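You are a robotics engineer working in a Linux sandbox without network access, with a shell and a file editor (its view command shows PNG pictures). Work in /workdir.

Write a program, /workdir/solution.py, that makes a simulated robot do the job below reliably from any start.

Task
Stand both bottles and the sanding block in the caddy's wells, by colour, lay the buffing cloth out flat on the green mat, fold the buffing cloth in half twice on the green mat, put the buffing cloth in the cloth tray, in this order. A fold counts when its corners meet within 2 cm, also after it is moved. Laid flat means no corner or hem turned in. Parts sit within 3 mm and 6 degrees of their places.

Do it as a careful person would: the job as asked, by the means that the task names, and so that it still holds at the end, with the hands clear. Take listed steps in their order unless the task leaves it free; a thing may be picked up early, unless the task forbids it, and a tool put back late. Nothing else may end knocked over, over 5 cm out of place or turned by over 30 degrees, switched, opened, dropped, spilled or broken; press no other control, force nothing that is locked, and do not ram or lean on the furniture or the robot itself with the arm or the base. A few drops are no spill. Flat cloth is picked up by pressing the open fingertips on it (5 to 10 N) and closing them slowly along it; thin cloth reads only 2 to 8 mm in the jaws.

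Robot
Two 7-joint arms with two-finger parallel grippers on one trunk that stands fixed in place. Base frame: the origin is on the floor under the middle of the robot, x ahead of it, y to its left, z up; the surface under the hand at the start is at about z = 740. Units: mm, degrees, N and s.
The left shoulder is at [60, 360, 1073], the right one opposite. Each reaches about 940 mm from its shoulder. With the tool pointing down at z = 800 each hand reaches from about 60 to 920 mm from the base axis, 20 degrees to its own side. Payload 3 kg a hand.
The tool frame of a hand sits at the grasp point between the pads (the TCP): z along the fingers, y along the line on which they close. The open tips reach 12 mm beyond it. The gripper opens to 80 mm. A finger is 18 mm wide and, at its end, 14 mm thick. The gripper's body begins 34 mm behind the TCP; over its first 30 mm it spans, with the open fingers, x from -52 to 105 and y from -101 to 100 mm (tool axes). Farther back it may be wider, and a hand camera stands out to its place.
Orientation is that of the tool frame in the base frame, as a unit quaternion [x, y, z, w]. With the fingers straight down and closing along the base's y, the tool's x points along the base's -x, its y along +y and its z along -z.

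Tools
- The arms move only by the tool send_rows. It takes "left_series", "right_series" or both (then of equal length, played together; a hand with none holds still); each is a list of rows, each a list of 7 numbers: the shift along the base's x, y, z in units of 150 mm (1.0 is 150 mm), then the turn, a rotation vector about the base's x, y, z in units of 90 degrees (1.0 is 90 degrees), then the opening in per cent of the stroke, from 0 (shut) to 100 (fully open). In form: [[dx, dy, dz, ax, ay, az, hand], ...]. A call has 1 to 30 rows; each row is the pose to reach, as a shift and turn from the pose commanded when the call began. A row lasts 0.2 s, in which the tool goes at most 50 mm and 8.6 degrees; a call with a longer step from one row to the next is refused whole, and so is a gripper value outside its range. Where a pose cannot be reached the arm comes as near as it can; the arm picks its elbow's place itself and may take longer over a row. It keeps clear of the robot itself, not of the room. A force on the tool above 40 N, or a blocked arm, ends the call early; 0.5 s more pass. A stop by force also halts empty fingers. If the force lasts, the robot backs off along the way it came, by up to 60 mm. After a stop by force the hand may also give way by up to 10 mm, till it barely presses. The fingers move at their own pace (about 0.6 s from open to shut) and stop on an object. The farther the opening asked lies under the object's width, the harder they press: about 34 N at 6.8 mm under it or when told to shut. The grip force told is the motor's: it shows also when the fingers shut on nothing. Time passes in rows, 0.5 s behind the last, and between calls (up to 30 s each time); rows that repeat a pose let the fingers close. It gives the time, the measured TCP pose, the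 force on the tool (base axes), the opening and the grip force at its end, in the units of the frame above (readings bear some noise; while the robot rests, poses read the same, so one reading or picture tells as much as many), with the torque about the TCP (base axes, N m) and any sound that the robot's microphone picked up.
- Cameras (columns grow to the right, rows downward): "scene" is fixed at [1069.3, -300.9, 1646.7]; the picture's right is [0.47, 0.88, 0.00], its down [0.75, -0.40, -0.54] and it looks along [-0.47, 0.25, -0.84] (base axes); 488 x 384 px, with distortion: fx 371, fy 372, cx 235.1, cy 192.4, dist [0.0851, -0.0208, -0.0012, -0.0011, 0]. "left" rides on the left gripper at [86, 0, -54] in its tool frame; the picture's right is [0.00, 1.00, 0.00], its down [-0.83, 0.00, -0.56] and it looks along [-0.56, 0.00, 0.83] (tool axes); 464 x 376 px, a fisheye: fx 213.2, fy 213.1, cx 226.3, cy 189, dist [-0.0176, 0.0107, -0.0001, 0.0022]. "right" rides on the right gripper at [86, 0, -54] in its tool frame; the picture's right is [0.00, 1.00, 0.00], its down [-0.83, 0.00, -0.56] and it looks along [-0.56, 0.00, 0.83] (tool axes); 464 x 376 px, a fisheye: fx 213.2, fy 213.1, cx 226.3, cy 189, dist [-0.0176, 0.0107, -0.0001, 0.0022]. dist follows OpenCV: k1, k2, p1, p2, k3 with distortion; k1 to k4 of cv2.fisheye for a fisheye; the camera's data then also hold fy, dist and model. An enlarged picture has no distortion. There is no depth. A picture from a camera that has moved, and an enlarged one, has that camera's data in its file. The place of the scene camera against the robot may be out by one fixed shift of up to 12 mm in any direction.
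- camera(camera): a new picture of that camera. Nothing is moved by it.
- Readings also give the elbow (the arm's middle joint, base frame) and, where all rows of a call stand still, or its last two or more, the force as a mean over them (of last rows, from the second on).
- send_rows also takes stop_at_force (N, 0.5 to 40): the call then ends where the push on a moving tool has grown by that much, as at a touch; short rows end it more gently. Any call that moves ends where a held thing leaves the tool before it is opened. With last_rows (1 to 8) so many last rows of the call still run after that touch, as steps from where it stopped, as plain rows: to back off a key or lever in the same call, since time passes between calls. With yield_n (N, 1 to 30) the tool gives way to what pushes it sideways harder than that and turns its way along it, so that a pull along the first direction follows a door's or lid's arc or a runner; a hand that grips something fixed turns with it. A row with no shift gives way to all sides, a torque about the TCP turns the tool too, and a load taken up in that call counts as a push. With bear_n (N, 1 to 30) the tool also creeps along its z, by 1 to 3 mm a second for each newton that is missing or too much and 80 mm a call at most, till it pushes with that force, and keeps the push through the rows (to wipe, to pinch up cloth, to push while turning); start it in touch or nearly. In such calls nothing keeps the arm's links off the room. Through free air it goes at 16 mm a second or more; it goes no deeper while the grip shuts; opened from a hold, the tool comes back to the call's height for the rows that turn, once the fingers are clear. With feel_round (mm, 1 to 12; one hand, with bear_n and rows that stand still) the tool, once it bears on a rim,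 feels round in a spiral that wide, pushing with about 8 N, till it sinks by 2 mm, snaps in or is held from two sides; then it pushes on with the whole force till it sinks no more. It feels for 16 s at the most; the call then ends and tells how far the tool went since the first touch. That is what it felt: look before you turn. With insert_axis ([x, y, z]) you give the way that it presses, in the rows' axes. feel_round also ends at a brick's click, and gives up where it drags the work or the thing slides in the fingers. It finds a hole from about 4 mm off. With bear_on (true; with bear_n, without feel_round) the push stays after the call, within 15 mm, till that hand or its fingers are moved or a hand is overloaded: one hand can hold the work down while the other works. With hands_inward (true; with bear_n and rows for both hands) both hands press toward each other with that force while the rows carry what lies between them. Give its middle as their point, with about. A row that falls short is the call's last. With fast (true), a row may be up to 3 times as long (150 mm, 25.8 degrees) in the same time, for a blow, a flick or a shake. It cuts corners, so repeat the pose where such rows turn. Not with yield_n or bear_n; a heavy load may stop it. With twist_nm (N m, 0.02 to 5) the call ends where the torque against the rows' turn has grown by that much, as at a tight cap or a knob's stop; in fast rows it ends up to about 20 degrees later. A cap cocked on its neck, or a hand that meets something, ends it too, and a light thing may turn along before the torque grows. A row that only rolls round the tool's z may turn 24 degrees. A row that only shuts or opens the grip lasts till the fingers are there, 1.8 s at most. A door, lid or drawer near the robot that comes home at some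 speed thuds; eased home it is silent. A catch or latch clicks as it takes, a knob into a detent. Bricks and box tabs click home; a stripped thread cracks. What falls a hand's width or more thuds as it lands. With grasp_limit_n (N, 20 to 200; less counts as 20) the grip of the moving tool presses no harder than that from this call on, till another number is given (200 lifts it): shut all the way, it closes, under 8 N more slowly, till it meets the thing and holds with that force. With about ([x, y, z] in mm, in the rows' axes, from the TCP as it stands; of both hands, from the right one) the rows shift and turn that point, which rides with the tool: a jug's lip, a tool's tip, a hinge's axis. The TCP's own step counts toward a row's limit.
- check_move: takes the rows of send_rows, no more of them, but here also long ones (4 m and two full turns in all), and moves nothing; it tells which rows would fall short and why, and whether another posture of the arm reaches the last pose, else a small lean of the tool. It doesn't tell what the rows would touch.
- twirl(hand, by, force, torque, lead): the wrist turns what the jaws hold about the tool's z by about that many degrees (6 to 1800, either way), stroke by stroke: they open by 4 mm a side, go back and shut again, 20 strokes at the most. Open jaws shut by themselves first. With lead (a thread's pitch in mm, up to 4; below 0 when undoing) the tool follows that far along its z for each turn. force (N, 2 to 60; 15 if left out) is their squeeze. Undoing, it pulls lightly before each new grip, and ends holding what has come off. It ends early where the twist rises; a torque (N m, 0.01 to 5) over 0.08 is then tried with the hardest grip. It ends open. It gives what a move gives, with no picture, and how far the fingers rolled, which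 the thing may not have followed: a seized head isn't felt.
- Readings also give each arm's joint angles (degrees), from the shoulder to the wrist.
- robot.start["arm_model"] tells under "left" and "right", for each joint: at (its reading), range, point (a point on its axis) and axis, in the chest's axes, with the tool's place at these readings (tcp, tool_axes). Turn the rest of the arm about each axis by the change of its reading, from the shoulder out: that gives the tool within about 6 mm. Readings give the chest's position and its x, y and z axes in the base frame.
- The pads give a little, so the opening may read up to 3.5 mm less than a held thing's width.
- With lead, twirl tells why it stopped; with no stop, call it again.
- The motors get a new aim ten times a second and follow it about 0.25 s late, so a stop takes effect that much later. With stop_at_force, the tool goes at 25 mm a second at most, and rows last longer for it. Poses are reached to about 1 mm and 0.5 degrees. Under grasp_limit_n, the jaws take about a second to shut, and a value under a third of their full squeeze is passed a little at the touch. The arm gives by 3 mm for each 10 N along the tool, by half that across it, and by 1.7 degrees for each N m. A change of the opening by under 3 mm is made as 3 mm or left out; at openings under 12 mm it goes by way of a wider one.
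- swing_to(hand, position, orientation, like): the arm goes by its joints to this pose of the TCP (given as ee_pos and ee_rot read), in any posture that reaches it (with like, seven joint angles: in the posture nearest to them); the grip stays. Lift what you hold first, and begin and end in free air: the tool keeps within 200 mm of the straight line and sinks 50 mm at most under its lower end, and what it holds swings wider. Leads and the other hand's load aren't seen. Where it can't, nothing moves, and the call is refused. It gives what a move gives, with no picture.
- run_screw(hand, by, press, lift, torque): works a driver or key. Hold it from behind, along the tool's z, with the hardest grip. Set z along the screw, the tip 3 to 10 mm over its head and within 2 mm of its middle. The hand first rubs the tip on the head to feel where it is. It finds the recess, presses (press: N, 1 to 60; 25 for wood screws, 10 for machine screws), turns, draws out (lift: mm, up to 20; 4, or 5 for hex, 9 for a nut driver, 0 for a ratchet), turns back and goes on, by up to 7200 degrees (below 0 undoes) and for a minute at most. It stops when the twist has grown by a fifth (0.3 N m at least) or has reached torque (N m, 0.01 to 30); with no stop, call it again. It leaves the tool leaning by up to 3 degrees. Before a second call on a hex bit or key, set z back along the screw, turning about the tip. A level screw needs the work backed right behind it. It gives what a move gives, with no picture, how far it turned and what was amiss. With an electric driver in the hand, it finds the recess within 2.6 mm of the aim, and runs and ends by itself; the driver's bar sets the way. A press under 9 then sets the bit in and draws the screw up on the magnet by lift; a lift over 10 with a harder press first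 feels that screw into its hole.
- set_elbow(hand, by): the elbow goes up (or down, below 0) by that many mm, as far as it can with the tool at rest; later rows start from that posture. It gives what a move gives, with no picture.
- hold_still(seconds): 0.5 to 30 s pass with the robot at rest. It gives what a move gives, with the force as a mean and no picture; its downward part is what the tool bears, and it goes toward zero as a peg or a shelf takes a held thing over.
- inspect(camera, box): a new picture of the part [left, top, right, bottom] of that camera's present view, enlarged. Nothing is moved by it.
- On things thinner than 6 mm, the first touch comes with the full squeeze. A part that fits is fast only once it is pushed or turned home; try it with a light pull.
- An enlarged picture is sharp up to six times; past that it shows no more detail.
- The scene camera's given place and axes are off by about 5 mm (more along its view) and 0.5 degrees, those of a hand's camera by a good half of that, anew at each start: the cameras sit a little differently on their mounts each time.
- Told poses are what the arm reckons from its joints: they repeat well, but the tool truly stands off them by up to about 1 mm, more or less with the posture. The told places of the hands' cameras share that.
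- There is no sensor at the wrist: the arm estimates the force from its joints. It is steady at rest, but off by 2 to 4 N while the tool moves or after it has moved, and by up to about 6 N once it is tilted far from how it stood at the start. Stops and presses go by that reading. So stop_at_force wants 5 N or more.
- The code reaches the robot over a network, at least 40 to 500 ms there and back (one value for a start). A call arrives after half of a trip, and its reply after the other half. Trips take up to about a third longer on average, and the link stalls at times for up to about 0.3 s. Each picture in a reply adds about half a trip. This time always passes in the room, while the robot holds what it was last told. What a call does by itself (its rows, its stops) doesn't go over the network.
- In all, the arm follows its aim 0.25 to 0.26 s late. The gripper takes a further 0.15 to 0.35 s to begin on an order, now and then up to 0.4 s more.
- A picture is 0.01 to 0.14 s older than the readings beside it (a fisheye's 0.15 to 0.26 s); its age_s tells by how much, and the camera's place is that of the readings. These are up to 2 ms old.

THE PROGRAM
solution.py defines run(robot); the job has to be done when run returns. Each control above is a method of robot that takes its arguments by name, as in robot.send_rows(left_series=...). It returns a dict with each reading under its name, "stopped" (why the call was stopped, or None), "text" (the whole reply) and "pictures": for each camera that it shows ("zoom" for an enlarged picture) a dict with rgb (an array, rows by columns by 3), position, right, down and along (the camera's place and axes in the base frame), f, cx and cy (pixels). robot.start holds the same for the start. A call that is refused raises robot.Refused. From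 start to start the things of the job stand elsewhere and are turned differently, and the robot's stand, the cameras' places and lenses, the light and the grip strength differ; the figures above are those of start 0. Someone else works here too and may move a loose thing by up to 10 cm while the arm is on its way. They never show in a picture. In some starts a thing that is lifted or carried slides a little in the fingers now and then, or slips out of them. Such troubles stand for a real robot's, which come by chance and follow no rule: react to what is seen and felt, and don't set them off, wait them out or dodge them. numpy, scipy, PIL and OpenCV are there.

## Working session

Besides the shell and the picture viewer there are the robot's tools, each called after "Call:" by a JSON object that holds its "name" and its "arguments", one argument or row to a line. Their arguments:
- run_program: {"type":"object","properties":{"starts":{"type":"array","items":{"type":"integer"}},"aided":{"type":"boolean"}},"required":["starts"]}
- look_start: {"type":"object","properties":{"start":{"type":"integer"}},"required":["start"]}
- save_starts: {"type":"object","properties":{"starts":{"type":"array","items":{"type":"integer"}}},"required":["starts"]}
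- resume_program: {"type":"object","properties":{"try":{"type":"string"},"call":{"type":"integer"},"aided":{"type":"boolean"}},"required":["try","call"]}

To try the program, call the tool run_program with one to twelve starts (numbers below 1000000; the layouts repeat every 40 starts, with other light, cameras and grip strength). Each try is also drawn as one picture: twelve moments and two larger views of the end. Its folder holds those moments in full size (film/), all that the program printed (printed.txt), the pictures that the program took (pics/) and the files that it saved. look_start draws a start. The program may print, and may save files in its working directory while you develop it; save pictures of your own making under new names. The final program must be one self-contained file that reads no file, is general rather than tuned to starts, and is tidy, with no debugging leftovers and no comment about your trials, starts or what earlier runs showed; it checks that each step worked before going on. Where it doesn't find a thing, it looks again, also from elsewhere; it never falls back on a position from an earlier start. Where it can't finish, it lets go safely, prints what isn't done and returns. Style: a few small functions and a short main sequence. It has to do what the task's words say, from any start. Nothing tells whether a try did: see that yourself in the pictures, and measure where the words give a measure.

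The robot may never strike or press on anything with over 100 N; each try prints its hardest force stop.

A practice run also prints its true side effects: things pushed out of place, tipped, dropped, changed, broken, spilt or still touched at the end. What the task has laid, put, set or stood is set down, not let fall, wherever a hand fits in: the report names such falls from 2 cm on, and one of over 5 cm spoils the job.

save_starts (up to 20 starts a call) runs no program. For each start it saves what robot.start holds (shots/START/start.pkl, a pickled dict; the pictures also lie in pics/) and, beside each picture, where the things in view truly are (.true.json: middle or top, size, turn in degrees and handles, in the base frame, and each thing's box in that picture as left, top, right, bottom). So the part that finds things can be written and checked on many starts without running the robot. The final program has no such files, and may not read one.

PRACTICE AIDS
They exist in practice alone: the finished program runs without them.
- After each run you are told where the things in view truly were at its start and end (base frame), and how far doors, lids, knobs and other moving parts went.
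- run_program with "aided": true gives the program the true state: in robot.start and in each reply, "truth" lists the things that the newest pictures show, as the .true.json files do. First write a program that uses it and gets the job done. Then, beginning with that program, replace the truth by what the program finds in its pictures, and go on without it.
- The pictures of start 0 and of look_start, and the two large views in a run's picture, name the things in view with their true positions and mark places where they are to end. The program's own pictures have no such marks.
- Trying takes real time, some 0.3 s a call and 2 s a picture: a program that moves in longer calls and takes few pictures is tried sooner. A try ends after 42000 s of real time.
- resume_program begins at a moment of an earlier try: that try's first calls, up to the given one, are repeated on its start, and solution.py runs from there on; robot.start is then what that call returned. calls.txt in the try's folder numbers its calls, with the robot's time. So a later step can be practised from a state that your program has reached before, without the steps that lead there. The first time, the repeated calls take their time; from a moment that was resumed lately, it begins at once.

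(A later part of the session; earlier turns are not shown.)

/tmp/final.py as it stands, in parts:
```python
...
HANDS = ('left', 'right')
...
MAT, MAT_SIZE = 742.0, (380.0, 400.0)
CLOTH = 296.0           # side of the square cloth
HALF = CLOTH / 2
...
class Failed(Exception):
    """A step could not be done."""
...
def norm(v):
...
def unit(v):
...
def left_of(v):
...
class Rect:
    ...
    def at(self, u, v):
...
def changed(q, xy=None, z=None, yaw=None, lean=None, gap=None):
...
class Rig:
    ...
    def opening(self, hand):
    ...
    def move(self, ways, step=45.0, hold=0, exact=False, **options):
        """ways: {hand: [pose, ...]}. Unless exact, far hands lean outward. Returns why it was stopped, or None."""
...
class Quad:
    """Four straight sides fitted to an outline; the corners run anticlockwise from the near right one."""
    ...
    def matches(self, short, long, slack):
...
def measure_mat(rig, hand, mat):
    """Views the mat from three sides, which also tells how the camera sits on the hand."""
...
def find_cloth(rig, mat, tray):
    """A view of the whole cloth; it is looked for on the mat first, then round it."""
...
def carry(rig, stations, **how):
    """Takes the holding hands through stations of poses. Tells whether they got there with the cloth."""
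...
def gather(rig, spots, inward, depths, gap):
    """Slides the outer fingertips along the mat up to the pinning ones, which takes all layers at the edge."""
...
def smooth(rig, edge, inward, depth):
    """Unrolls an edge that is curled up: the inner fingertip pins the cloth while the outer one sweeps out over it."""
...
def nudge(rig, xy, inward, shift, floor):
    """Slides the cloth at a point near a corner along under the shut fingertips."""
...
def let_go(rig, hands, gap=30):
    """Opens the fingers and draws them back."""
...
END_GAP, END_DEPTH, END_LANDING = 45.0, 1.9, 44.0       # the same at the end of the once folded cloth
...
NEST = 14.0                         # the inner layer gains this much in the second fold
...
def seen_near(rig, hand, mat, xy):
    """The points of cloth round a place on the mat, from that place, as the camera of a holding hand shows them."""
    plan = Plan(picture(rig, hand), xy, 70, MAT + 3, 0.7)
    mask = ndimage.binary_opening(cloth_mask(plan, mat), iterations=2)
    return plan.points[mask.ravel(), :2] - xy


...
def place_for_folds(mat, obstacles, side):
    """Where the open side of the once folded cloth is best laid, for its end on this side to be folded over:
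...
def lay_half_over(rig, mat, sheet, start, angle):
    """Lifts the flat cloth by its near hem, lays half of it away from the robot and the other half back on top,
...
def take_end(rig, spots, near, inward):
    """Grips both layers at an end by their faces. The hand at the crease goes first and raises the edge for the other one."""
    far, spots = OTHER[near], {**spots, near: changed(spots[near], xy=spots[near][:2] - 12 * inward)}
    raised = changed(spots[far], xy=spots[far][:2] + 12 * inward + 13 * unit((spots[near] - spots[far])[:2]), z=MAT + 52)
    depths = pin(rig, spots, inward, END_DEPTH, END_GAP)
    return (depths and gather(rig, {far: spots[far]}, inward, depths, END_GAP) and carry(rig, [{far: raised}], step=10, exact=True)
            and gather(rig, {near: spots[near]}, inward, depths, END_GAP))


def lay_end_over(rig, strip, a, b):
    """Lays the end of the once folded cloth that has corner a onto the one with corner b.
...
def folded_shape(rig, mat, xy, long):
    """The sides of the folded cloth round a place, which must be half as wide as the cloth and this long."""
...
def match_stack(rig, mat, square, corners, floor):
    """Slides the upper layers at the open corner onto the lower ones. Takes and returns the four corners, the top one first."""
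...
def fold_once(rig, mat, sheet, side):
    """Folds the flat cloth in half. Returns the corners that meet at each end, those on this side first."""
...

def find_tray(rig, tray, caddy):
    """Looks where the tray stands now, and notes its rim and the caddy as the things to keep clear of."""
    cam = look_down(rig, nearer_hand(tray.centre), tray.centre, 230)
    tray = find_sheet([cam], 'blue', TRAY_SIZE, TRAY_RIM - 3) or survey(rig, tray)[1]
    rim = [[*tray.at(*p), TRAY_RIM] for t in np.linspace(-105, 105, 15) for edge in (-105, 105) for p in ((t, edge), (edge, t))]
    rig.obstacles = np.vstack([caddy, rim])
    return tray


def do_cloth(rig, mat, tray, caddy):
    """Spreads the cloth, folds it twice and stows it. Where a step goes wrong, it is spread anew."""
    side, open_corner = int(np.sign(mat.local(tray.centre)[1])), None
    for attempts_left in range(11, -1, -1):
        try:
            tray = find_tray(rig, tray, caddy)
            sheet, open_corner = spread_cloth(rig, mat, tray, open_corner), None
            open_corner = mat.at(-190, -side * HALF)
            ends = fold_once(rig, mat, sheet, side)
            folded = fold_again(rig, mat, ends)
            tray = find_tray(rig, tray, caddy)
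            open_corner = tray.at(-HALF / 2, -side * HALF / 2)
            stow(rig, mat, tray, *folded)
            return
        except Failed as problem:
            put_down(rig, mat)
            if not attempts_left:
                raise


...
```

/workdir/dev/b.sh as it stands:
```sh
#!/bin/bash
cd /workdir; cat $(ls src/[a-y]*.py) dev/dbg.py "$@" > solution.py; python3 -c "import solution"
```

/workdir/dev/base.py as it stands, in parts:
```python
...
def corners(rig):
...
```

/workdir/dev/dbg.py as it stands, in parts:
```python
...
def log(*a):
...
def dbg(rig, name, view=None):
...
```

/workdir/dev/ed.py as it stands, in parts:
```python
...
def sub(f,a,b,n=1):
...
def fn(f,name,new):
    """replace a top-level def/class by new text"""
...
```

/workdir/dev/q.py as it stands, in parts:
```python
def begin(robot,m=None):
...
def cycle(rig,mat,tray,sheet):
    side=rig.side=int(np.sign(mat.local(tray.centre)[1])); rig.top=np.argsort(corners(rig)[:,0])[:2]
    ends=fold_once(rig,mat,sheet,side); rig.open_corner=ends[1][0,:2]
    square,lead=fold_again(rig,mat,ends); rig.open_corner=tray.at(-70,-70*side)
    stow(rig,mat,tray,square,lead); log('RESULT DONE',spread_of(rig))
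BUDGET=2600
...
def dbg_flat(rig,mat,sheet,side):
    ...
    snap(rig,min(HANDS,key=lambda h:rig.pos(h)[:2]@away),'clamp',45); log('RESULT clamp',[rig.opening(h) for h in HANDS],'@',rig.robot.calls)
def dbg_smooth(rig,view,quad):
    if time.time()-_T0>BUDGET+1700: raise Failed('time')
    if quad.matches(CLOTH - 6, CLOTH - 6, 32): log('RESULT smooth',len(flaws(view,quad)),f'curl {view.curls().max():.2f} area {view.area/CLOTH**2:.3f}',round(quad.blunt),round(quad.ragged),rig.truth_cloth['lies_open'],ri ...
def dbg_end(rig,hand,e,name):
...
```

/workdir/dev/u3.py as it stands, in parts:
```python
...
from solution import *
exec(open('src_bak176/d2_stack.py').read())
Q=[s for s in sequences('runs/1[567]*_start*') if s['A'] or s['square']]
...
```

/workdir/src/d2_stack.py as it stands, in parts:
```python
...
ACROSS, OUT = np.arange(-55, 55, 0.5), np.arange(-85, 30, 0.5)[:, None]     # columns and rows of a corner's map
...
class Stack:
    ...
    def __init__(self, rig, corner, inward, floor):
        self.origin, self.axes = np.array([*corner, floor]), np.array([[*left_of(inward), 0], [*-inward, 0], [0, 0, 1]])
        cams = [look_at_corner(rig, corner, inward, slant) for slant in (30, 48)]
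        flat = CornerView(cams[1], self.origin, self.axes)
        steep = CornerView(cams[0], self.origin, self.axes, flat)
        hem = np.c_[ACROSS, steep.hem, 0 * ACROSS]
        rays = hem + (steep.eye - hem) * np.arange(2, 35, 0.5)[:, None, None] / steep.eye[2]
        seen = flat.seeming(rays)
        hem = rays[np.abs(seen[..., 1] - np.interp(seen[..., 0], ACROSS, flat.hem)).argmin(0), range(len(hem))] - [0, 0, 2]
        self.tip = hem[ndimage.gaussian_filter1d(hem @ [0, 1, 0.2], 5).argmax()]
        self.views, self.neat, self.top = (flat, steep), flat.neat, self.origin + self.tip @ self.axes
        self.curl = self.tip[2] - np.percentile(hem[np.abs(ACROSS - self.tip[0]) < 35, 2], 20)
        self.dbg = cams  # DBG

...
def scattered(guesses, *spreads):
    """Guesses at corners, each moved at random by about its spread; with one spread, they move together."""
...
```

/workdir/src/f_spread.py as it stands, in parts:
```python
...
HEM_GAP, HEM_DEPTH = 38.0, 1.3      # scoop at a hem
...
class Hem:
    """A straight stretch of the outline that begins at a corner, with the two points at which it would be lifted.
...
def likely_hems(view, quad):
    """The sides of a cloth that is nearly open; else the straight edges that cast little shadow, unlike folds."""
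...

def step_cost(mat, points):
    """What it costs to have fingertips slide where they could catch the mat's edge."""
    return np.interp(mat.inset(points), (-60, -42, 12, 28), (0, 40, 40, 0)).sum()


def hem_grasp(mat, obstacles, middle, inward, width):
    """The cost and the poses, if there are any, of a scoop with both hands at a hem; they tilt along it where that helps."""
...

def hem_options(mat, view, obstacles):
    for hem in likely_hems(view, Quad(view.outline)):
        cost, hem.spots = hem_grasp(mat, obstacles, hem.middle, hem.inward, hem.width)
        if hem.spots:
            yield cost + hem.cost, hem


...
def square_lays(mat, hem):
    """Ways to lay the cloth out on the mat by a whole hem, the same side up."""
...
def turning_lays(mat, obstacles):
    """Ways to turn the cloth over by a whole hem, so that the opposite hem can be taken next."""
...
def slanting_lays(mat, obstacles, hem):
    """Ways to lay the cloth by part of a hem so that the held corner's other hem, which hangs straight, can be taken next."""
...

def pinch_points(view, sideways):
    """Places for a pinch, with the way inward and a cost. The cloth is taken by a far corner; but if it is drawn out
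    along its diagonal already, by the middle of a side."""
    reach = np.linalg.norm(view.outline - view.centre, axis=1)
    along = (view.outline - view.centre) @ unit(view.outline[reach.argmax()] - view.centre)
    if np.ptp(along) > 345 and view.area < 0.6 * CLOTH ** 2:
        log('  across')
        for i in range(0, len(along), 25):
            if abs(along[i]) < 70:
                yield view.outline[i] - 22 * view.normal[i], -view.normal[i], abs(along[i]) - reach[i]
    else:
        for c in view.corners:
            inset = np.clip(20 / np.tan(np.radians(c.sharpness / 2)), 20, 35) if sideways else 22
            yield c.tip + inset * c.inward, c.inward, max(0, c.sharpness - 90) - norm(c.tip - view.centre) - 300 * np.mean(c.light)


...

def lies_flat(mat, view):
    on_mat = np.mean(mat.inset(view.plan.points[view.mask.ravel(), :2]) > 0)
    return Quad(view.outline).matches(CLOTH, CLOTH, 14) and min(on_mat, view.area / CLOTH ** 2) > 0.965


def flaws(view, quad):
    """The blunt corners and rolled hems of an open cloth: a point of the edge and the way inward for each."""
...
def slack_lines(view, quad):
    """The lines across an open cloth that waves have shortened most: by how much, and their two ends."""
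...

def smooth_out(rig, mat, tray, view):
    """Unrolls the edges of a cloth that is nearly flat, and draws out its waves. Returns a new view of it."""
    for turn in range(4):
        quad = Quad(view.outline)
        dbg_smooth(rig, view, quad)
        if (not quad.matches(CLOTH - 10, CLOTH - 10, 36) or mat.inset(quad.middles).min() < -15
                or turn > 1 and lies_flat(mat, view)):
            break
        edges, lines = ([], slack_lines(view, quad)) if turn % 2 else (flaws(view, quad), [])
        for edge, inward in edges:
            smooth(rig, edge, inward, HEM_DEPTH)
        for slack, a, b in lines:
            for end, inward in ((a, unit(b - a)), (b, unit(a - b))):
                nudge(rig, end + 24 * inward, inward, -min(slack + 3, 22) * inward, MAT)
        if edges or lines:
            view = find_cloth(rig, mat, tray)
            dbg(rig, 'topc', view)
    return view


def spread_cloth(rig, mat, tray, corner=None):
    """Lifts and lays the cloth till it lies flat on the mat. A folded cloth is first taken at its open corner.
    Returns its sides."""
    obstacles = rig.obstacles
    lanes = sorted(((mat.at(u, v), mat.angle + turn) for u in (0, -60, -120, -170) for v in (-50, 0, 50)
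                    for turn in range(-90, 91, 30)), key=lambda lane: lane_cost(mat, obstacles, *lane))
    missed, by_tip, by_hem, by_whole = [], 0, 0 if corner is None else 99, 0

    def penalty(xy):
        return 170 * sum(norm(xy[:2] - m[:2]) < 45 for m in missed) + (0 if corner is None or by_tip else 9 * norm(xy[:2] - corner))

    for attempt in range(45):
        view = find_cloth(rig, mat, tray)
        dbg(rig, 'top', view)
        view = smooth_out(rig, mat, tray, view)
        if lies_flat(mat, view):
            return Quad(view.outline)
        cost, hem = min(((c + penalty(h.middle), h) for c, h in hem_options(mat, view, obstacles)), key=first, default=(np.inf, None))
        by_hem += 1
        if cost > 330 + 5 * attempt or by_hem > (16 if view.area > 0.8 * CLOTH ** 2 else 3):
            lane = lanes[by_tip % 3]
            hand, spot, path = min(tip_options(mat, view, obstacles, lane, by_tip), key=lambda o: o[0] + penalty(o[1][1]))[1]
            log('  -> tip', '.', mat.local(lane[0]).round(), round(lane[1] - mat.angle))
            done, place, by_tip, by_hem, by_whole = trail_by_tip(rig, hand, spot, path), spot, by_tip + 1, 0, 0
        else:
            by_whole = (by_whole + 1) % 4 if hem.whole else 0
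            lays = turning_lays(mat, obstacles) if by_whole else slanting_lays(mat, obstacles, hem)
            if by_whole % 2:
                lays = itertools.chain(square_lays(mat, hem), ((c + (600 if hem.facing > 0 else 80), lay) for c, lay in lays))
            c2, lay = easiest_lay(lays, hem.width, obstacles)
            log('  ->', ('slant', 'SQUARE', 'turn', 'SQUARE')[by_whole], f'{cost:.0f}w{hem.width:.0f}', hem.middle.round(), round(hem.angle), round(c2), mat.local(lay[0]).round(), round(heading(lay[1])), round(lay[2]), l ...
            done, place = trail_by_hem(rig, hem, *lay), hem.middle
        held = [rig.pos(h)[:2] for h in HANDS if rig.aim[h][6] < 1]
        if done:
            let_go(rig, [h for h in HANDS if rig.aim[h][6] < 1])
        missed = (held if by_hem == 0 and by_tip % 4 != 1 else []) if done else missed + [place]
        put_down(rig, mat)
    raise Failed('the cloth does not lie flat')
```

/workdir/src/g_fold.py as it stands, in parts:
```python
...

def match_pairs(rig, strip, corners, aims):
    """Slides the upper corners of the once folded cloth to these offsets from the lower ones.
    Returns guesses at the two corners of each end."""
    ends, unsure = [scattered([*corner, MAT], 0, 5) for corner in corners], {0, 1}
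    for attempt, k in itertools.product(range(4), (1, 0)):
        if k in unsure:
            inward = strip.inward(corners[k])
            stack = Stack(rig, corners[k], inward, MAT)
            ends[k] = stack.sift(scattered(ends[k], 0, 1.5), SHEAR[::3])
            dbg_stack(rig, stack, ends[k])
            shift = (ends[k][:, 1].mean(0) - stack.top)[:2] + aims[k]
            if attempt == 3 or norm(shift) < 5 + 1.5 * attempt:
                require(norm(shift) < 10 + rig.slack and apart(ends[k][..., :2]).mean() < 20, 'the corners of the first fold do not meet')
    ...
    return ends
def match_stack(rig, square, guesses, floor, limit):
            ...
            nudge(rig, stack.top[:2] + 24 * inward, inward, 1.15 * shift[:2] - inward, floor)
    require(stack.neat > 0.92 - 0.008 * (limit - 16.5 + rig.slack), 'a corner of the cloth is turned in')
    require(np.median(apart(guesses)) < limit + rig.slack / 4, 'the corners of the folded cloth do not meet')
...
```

```bash
cd /workdir && cat dev/x5.py; cat dev/dbg.py | head -90
```

```text
import sys;sys.path.insert(0,'dev')
from vtop import *
from multiprocessing import Pool
from scipy import ndimage
def st(d,k): return ('UNDER' if d['z'][k]<1.5 else 'OVER') if d['dout'][k]>4.5 and d['off'][k]>11 else 'up' if d['z'][k]>=4 else 'ok'
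def one(d):
    v,mat,t=load(d['f']); q=S.Quad(v.outline); out=[]; cu=v.curls()
    for k,c in enumerate(d['C']):
        K=q.corners[np.linalg.norm(q.corners-c[:2],axis=1).argmin()]; w=q.inward(K); P=v.plan.points[v.mask.ravel(),:2]-K; P=P[np.linalg.norm(P,axis=1)<70]
        if not len(P): continue
        a=P@w; a-=a.min(); near=[x for x in v.corners if S.norm(x.tip-K)<30]; i=np.linalg.norm(v.outline-K,axis=1)<d['blunt'][k]+14
        p=v.plan; g=np.stack(np.mgrid[-8:42:0.5,-25:25:0.5],-1); xy=K+g[...,:1]*w+g[...,1:]*S.left_of(w); uv=S.project(p.cam,np.c_[xy.reshape(-1,2),np.full(10000,744)]).astype(np.float32).reshape(100,100,2)
        out.append(dict(s=st(d,k),b=d['blunt'][k],fill=(a<10).sum(),sharp=min([x.sharpness for x in near]+[150]),curl=cu[i].max(),im=cv2.remap(p.cam['rgb'],uv,None,1)[...,::-1],f=d['f'],off=d['off'][k],z=d['z'][k],inset=mat.inset(K),k=k))
    return out
if __name__=='__main__':
    R=pickle.load(open('/tmp/Y.pkl','rb')); O=sum(Pool(2).map(one,sum(R,[])),[]); pickle.dump(O,open('/tmp/Z.pkl','wb'))
    O=[o for o in O if o['inset']>4]
    for key in('b','fill','sharp','curl'):
        print(key,{s:np.percentile([o[key] for o in O if o['s']==s],[5,25,50,75,95]).round(2 if key=='curl' else 0).tolist() for s in('ok','up','UNDER','OVER')})


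import pickle, time
_n = [0]
_T0 = time.time()
def log(*a):
    with open('log.txt', 'a') as f: print(*a, file=f)
def truth(r, name, key=None):
    for t in r.get('truth', []):
        if t['name'] == name and (key is None or key in t): return t
def dbg(rig, name, view=None):
    _n[0] += 1; n = f'd{_n[0]:02d}_{name}'
    if view is None:
        c = np.mean([rig.pos(h) for h in HANDS if rig.aim[h][6] < 1] or [np.array([650, 0, 800])], 0)
        r = rig.robot.inspect(camera='scene', box=_box(rig, put(box_body(340, 340, 742, c[2] + 30), [c[0], c[1], 0, 0])))
        cv2.imwrite(n + '.png', r['pictures']['zoom']['rgb'][:, :, ::-1]); t = truth(r, 'buffing cloth')
    else:
        t = rig.__dict__.get('truth_cloth')
        pickle.dump((view.plan.cam, t, view.plan.origin + view.plan.x.shape[0] * view.plan.grain / 2, rig.__dict__.get('mat_dbg')), open(n + '.pkl', 'wb'))
    log(n, 't', rig.read['t'], 'call', rig.robot.calls, [rig.opening(h) for h in HANDS], t and np.array(t['own_corners']).astype(int).tolist(), t and t['lies_open'])
def _box(rig, pts):
    uv = project(rig.robot.start['pictures']['scene'], pts)
    return [int(v) for v in (*np.clip(uv.min(0), 0, [450, 350]), *np.clip(uv.max(0), 30, [488, 384]))]
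class Spy:
    """counts calls, logs stops, keeps the truth"""
    def __init__(s, robot):
        s._r = robot; s.start = robot.start; s.Refused = robot.Refused; s.calls = 0; s.rig = None; s.T = {}; s.keep(robot.start)
        if 'scene' not in s.start.get('pictures', {}) or 'left' not in s.start['pictures'] or 'right' not in s.start['pictures']:
            s.start = dict(s.start); s.start['pictures'] = {}
            for c in ('scene', 'left', 'right'):
                r = robot.camera(camera=c); s.start['pictures'][c] = r['pictures'][c]; s.calls += 1
                s.start['truth'] = s.start.get('truth', []) + r.get('truth', [])
            if 'left_ee_pos' not in s.start:
                r = robot.hold_still(seconds=0.5); s.calls += 1
                s.start.update({k: v for k, v in r.items() if k not in ('pictures', 'truth')})
    def keep(s, r):
        for t in r.get('truth', []): s.T[t['name'] + ('_top' if 'top' in t else '')] = t
    def __getattr__(s, name):
        f = getattr(s._r, name)
        def g(**kw):
            r = f(**kw); s.calls += 1
            if r.get('stopped'): log('  STOP call', s.calls, r["stopped"][:230])
            if name == 'send_rows':
                extra = [l for l in r['text'].split('\n') if not l.startswith(('t:', 'left_', 'right_', 'chest', 'left joints', 'right joints', 'stop'))]
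                if extra: log('  call', s.calls, ' | '.join(extra)[:260])
            if s.rig is not None and truth(r, 'buffing cloth'): s.rig.truth_cloth = truth(r, 'buffing cloth')
            s.last = r; s.keep(r)
            return r
        return g
def dbg_pic(rig, name):
    _n[0] += 1; n = f'p{_n[0]:02d}_{name}'
    (k, cam), = rig.robot.last['pictures'].items()
    pickle.dump((cam, dict(rig.robot.T), {k: v for k, v in rig.read.items() if k not in ('pictures', 'truth')}, dict(rig.mount)), open(n + '.pkl', 'wb'))
    log(n, 't', rig.read['t'], 'call', rig.robot.calls, [rig.read[h + '_joint angles'] for h in HANDS if rig.pos(h)[2] < 1100])
def snap(rig, hand, name, half=60):
    _n[0] += 1; n = f'd{_n[0]:02d}_{name}'
    cam = picture(rig, hand, put(box_body(2*half, 2*half, -half, half/2), [*rig.pos(hand), rig.aim[hand][3]]) if half else None)
    cv2.imwrite(n + '.png', cam['rgb'][::-1, ::-1, ::-1]); t = truth(rig.robot.last, 'buffing cloth')
    log(n, 'call', rig.robot.calls, [rig.opening(h) for h in HANDS], [rig.pos(h).round().tolist() for h in HANDS], t and np.array(t['own_corners']).astype(int).tolist())
def corners(rig):
    return np.array(rig.robot.T['buffing cloth']['own_corners'])
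def dbg_near(rig, plan, mask):
    _n[0] += 1; n = f'd{_n[0]:02d}_near'; im = plan.rgb[:, :, ::-1].copy()
    im[mask & ~ndimage.binary_erosion(mask)] = 255
    t = truth(rig.robot.last, 'buffing cloth')
    for k in (t['own_corners'] if t else []): cv2.circle(im, tuple(((np.array(k[:2]) - plan.origin) / plan.grain).astype(int).tolist()), 2, (255, 0, 255), 1)
    cv2.circle(im, (100, 100), 17, (255, 255, 0), 1)
    cv2.imwrite(n + '.png', im); log(n, 'call', rig.robot.calls, [rig.opening(h) for h in HANDS], t and np.array(t['own_corners']).astype(int).tolist())
def spread_of(rig):
    if 'buffing cloth' not in rig.robot.T: return None
    C = corners(rig); D = C[:, None] - C; return round(float(np.linalg.norm(D[..., :2], axis=2).max())), round(float(np.linalg.norm(D, axis=2).max()))
```

```bash
cd /workdir && for d in runs/17[0269]_start*; do echo -n "${d#runs/}: "; grep -E '  shut|RESULT (shut|fold2|square)' $d/log.txt | grep -B2 -A2 'RESULT shut' | awk '{ if ($1=="shut") printf "%s%s ", $2,$3; else if ($2=="fold2") printf "-> %s %s ", $5,$6; else if ($2=="square") printf "%s %s %s %s | ", $3,$4,$5,$6 }'; echo; done | grep -- '->' | sed 's/_start/_/' | cut -c1-260
```

```text
170_10: [3.8]call [3.8]call -> 2.7 3.8 -5,-0,10 -5,-5,9 -18,-17,31 =25/40 | 
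170_11: [2.9]call [2.6]call -> 2.6 2.9 -5,-7,3 9,-18,10 -6,-21,20 =22/30 | 
170_18: [2.7]call [2.7]call -> 2.5 2.7 -0,-4,2 -11,6,2 -13,2,7 =14/15 | 
170_19: [11.3]call [2.7]call -> 2.4 11.3 -2,-12,0 2,-9,17 -7,-15,20 =17/26 | 
170_3: [3.0]call [2.7]call -> 2.7 3.0 -3,-4,2 -0,2,0 -10,4,7 =11/13 | 
170_40: [3.8]call [2.6]call -> 2.6 3.8 -1,-7,0 5,-9,6 -7,-6,6 =12/12 | 
170_41: [4.2]call [3.4]call -> 2.9 2.5 1,-3,2 -6,-13,7 -17,-18,8 =25/26 | 
170_44: [7.5]call [2.0]call -> 2.0 2.6 -10,22,0 -9,-2,7 -59,-29,6 =70/70 | 
170_7: [3.4]call [2.8]call -> 2.8 3.1 0,-4,5 5,-5,5 -3,-7,9 =8/12 | 
170_9: [2.9]call [2.6]call -> 2.5 2.9 -2,-3,2 5,-11,8 -10,-22,21 =24/32 | 
172_10: [3.5]call [3.0]call -> 3.0 3.2 5,-4,0 26,-17,8 24,-18,9 =31/32 | [3.0]call [3.0]call -> 2.7 3.0 4,-7,-1 3,-21,13 -8,-10,0 =21/25 | 
172_11: [3.5]call [9.6]call -> 9.3 3.5 -1,2,1 -4,10,-2 -10,-7,4 =18/19 | 
172_13: [3.0]call [3.0]call -> 2.9 2.9 7,-5,0 3,1,2 -7,-1,6 =15/16 | 
172_15: [10.0]call [3.2]call -> 3.2 10.0 10,-2,-1 -2,-12,16 -10,-13,20 =23/31 | 
172_17: [2.9]call [3.4]call -> 3.2 2.9 4,-7,7 -10,-20,5 -20,2,8 =25/25 | 
172_2: [2.9]call [3.1]call -> 2.9 2.6 1,-8,2 -4,12,0 -9,-0,8 =20/20 | 
172_44: [3.8]call [2.9]call -> 2.6 3.5 2,6,5 -2,1,4 -14,-20,6 =30/30 | 
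172_8: [3.0]call [1.4]call -> 1.4 3.0 -0,16,10 -2,-5,9 -20,-19,7 =40/40 | 
172_9: [2.6]call [2.6]call -> 2.6 2.7 2,3,6 3,-8,6 -17,-6,24 =21/30 | 
179_42: [8.8]call [2.4]call -> 2.4 2.4 -2,-1,1 -6,-6,2 -16,-6,11 =17/20~23 | 
179_43: [2.7]call [3.4]call -> 3.0 2.7 2,-7,-1 -15,12,8 -38,-18,27 =43/51~39 | 
179_45: [3.8]call [3.1]call -> 2.9 3.4 -1,-4,13 -8,-13,20 -14,-13,20 =19/27~26 | 
179_47: [11.2]call [1.9]call -> 1.9 11.2 3,-5,3 -57,-7,19 -154,-83,29 =175/177~43 | 
179_50: [2.9]call [2.7]call -> 2.6 2.9 -2,-4,1 -1,-3,3 -16,-8,26 =18/32~30 | 
179_51: [5.1]call [2.7]call -> 2.7 3.5 0,-5,2 1,-15,11 -6,-17,9 =18/20~21 | 
179_52: [3.6]call [2.9]call -> 2.3 3.4 -11,7,3 -73,-20,7 -127,-102,17 =163/164~34 | 
179_57: [2.5]call [2.6]call -> 2.6 2.5 2,11,9 -5,-2,12 -12,-11,9 =26/26~25 | 
179_80: [12.2]call [3.8]call -> 3.2 11.6 9,-4,1 -1,3,6 -8,-6,8 =17/18~18 | 
179_81: [3.6]call [2.9]call -> 2.7 3.1 2,-3,1 9,-15,11 1,-18,21 =18/28~25 | 
```

```bash
cd /workdir && cp -r src src_bak184 && cat > /tmp/e1.py <<'EOF'
import sys; sys.path.insert(0,'dev')
from ed import *
# A
sub('f_spread','''def step_cost(mat, points):''','''def trailing_hems(view, held):
    """The two edges, straight or not, at the corner that trailed behind when the cloth was drawn out to this point."""
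    corner = max(view.corners, key=lambda c: norm(c.tip - held))
    for k, length in itertools.product((0, 1), (115, 145, 175)):
        side = corner.sides[k]
        bulge = np.abs((side[:length] - corner.tip) @ left_of(unit(side[length] - corner.tip))).max()
        shade = 1 - corner.lights[k][8:length - 15].mean()
        yield Hem(side, 1 - 2 * k, length, False, 200 + 2 * bulge + 200 * shade + 1.5 * max(0, 380 - norm(corner.tip - held)))


def step_cost(mat, points):''')
fn('f_spread','hem_options','''
def hem_options(mat, view, obstacles, held):
    for hem in itertools.chain(likely_hems(view, Quad(view.outline)), () if held is None else trailing_hems(view, held)):
        cost, hem.spots = hem_grasp(mat, obstacles, hem.middle, hem.inward, hem.width)
        if hem.spots:
            yield cost + hem.cost, hem
''')
fn('f_spread','pinch_points','''
def pinch_points(view, sideways):
    """Places for a pinch at the corners of the outline, with the way inward and a cost. Far and thin corners cost least."""
    for c in view.corners:
        inset = np.clip(20 / np.tan(np.radians(c.sharpness / 2)), 20, 35) if sideways else 22
        yield c.tip + inset * c.inward, c.inward, max(0, c.sharpness - 90) - norm(c.tip - view.centre) - 300 * np.mean(c.light)
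''')
# B, C
fn('f_spread','lies_flat','''
def lies_flat(mat, view, slack):
    quad, on_mat = Quad(view.outline), np.mean(mat.inset(view.plan.points[view.mask.ravel(), :2]) > 0)
    return quad.matches(CLOTH, CLOTH, 14) and quad.blunt < 10.5 + slack and min(on_mat, view.area / CLOTH ** 2) > 0.965
''')
fn('f_spread','flaws','''
def rolled_edges(view, quad):
    """The curled corners and rolled hems of an open cloth: a point of the edge and the way inward for each."""
    curls = view.curls()
    found = [(c, quad.inward(c)) for c, blunt, curl in corner_states(view, quad) if blunt > 8 and curl > 0.17]
    for i in np.argsort(-curls)[:np.sum(curls > 0.2)]:
        middle = min(quad.middles, key=lambda m: norm(m - view.outline[i]))
        inward = unit(quad.centre - middle)
        edge = middle + np.clip((view.outline[i] - middle) @ left_of(inward), 26 - HALF, HALF - 26) * left_of(inward)
        if all(norm(edge - other) > 60 for other, _ in found):
            found.append((edge, inward))
    return found[:4]
''')
sub('f_spread','''def rolled_edges(''','''def corner_states(view, quad):
    """Each corner of an open cloth, how much is missing of it, and how much it seems to curl."""
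    curls = view.curls()
    for corner in quad.corners:
        distance = np.linalg.norm(view.outline - corner, axis=1)
        yield corner, distance.min(), curls[distance < distance.min() + 14].max()


def rolled_edges(''')
fn('f_spread','smooth_out','''
def unroll_edges(rig, view, quad):
    edges = rolled_edges(view, quad)
    for edge, inward in edges:
        smooth(rig, edge, inward, HEM_DEPTH)
    return edges


def untuck_corners(rig, view, quad):
    """Slides the cloth off each corner that is tucked under it, and back."""
    tucks = [(c, blunt, quad.inward(c)) for c, blunt, curl in corner_states(view, quad) if blunt > 8.5 and curl <= 0.17]
    for corner, blunt, inward in tucks:
        log('  untuck', round(blunt))
        nudge(rig, corner + (blunt + 10) * inward, inward, (2 * blunt + 8) * inward, MAT, (0, 1, 0))
    return tucks


def draw_out_waves(rig, view, quad):
    lines = slack_lines(view, quad)
    for slack, a, b in lines:
        for end, inward in ((a, unit(b - a)), (b, unit(a - b))):
            nudge(rig, end + 24 * inward, inward, -min(slack + 3, 22) * inward, MAT)
    return lines


def smooth_out(rig, mat, tray, view):
    """Mends the small flaws of a cloth that is nearly flat. Returns a new view of it."""
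    for turn, mend in enumerate((unroll_edges, untuck_corners, draw_out_waves) * 2):
        quad = Quad(view.outline)
        if (not quad.matches(CLOTH - 10, CLOTH - 10, 36) or mat.inset(quad.middles).min() < -15
                or turn > 2 and lies_flat(mat, view, 0)):
            break
        dbg_smooth(rig, view, quad)
        if mend(rig, view, quad):
            view = find_cloth(rig, mat, tray)
            dbg(rig, 'topc', view)
    return view
''')
sub('f_spread','''    missed, by_tip, by_hem, by_whole = [], 0, 0 if corner is None else 99, 0
''','''    missed, drawn_to, by_tip, by_hem, by_whole = [], None, 0, 0 if corner is None else 99, 0
''')
sub('f_spread','''        if lies_flat(mat, view):
            return Quad(view.outline)
        cost, hem = min(((c + penalty(h.middle), h) for c, h in hem_options(mat, view, obstacles)), key=first, default=(np.inf, None))''',
'''        dbg_round(rig)
        if lies_flat(mat, view, attempt / 10):
            return Quad(view.outline)
        cost, hem = min(((c + penalty(h.middle), h) for c, h in hem_options(mat, view, obstacles, drawn_to)), key=first, default=(np.inf, None))''')
sub('f_spread','''            by_whole = (by_whole + 1) % 4 if hem.whole else 0
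            lays = turning_lays(mat, obstacles) if by_whole else slanting_lays(mat, obstacles, hem)
            if by_whole % 2:
                lays = itertools.chain(square_lays(mat, hem), ((c + (600 if hem.facing > 0 else 80), lay) for c, lay in lays))
''','''            by_whole = (by_whole + 1) % 3 if hem.whole else 0
            lays = slanting_lays(mat, obstacles, hem)
            if by_whole:
                lays = itertools.chain(square_lays(mat, hem), ((c + (600 if hem.facing > 0 else 120), lay) for c, lay in turning_lays(mat, obstacles)))
''')
sub('f_spread',"('slant', 'SQUARE', 'turn', 'SQUARE')[by_whole]","('slant', 'SQUARE', 'SQUARE')[by_whole]")
sub('f_spread','''        missed = (held if''','''        drawn_to = held[0] if done and by_hem == 0 else None
        missed = (held if''')
# D
sub('g_fold','''    return plan.points[mask.ravel(), :2] - xy
''','''    return plan.points[mask.ravel() & (mat.inset(plan.points[:, :2]) > -1), :2] - xy
''')
fn('g_fold','uncurl','')
sub('d2_stack','''        self.curl = self.tip[2] - np.percentile(hem[np.abs(ACROSS - self.tip[0]) < 35, 2], 20)
''','')
# E
sub('g_fold','''    return (depths and gather(rig, {far: spots[far]}, inward, depths, END_GAP) and carry(rig, [{far: raised}], step=10, exact=True)
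            and gather(rig, {near: spots[near]}, inward, depths, END_GAP))
''','''    if not (depths and gather(rig, {far: spots[far]}, inward, depths, END_GAP) and carry(rig, [{far: raised}], step=10, exact=True)):
        return False
    if gather(rig, {near: spots[near]}, inward, depths, END_GAP) and rig.opening(near) > 2.2:
        return True
    log('RESULT dropped end', rig.opening(near))
    rig.move({h: [changed(q, xy=q[:2] - 22 * inward, z=q[2] + 4)] for h, q in spots.items()}, step=10, exact=True)
    return False
''')
fn('g_fold','fold_once','')
sub('g_fold','''def match_pairs(rig, strip, corners, aims):
    """Slides the upper corners of the once folded cloth to these offsets from the lower ones.
    Returns guesses at the two corners of each end."""
''','''def match_pairs(rig, strip, corners):
    """Slides the upper corners of the once folded cloth onto the lower ones; the first one stays short by what it will
    gain in the second fold. Returns guesses at the two corners of each end."""
    aims = np.outer((NEST, 2), unit(corners[1] - corners[0])) + 2 * unit(strip.middles[3] - strip.centre)
''')
fn('g_fold','fold_again','''
def stacked(ends, ahead):
    """Guesses at the four corners once the first end is folded this way onto the other."""
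    guesses, offset = ends[1][:, [1, 1, 0, 1]], 0.8 * (ends[0][:, 0] - ends[0][:, 1])
    guesses[:, 1] += offset + np.outer(NEST + 2 - 2 * offset @ ahead, ahead)
    return scattered(guesses, 0, 7, 2.5, 1)


def fold_again(rig, mat, a, b):
    """Folds the cloth in half once more, the end at corner a onto that at corner b.
    Returns its sides, the way that the new crease faces, and guesses at the corners."""
    for _ in range(3):
        ends = match_pairs(rig, folded_shape(rig, mat, mat.at(-70, 0), CLOTH), (a, b))
        a, b = (guesses[:, 1, :2].mean(0) for guesses in ends)
        strip = folded_shape(rig, mat, mat.at(-70, 0), CLOTH)
        if lay_end_over(rig, strip, a, b):
            square = folded_shape(rig, mat, strip.centre + (b - a) / 4, HALF + 5)
            return square, unit(a - b), match_stack(rig, square, stacked(ends, np.array([*unit(b - a), 0])), MAT, 19.5)
        let_go(rig, HANDS)
    raise Failed('the second fold was not made')
''')
sub('h_main','''            ends = fold_once(rig, mat, sheet, side)
            folded = fold_again(rig, mat, ends)
''','''            corners = lay_half_over(rig, mat, sheet, side, *place_for_folds(mat, rig.obstacles, side))
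            folded = fold_again(rig, mat, *corners[::side])
''')
# F
sub('h_main','''    for attempts_left in range(11, -1, -1):
        try:
''','''    for attempt in range(ATTEMPTS):
        rig.slack = attempt
        try:
''')
sub('h_main','''            if not attempts_left:
                raise
''','''            if attempt == ATTEMPTS - 1:
                raise
''')
sub('h_main','''the job

def find_tray''','''the job

ATTEMPTS = 12


def find_tray''')
sub('g_fold','stack.neat > 0.92 - 0.008 * (limit - 16.5 + rig.slack)','stack.neat > 0.9 - 0.005 * (limit - 16.5 + rig.slack)')
sub('dev/q.py','''    if time.time()-_T0>BUDGET+1700: raise Failed('time')
    if quad.matches(CLOTH - 6, CLOTH - 6, 32): log('RESULT smooth',len(flaws(view,quad)),''','''    if view is not rig.__dict__.get('seen_view'): rig.seen_view=view; log('RESULT smooth',len(rolled_edges(view,quad)),''')
sub('dev/q.py','def dbg_smooth(','''def dbg_round(rig):
    if time.time()-_T0>BUDGET+1700: raise Failed('time')
def dbg_smooth(''')
EOF
python3 /tmp/e1.py && grep -n "corners = lay_half" src/h_main.py && python3 dev/final.py /tmp/f.py; cat dev/o3.py; grep -n 'hem.facing' src/f_spread.py
```

```text
28:            corners = lay_half_over(rig, mat, sheet, side, *place_for_folds(mat, rig.obstacles, side))
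undefined set()
unused ['_', '__init__', 'c2', 'signal']
   calibrate {'place'}
   spread_cloth {'c2'}
   lay_end_over {'cost'}
1962 lines; over 130: 18
def dbg_smooth(rig,view,quad):
    if time.time()-_T0>1300: raise Failed('time')
    if quad.matches(CLOTH - 10, CLOTH - 10, 36): log('RESULT smooth',len(flaws(view,quad)),f'curl {view.curls().max():.2f} area {view.area/CLOTH**2:.3f}',round(quad.blunt),round(quad.ragged),rig.truth_cloth['lies_open'],rig.truth_cloth['top_z'],f'd{_n[0]}','@',rig.robot.calls)
def run(robot):
    rig,mat=begin(robot); tray=rig.tray
    try:
        for hand in HANDS: mat=measure_mat(rig,hand,mat)
        corner=None
        while time.time()-_T0<900:
            sheet=spread_cloth(rig,mat,tray,corner); dbg_flat(rig,mat,sheet,1); corner=sheet.corners[0]
    except Failed as e: log('RESULT FAILED',e)
109:            yield edge_cost(mat, mat.at(u, v), angle) + 0.5 * (70 - drag), (mat.at(u, v), hem.facing * left_of(way(angle)), angle, drag)
125:            yield cost + 40 * (side != hem.facing), (mat.at(u, v) + (HALF - norm(hem.tip - hem.middle)) * out, side * left_of(way(angle)), angle, 25)
280:                lays = itertools.chain(square_lays(mat, hem), ((c + (600 if hem.facing > 0 else 120), lay) for c, lay in turning_lays(mat, obstacles)))
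```

```bash
cd /workdir && cat > dev/o3.py <<'EOF'
def dbg_round(rig):
    if time.time()-_T0>1500: raise Failed('time')
def run(robot):
    rig,mat=begin(robot); tray=rig.tray
    try:
        for hand in HANDS: mat=measure_mat(rig,hand,mat)
        corner=None
        while time.time()-_T0<1000:
            sheet=spread_cloth(rig,mat,tray,corner); dbg_flat(rig,mat,sheet,1); corner=sheet.corners[0]
    except Failed as e: log('RESULT FAILED',e)
EOF
dev/b.sh dev/q.py dev/o3.py
```

```text
(no output)
```

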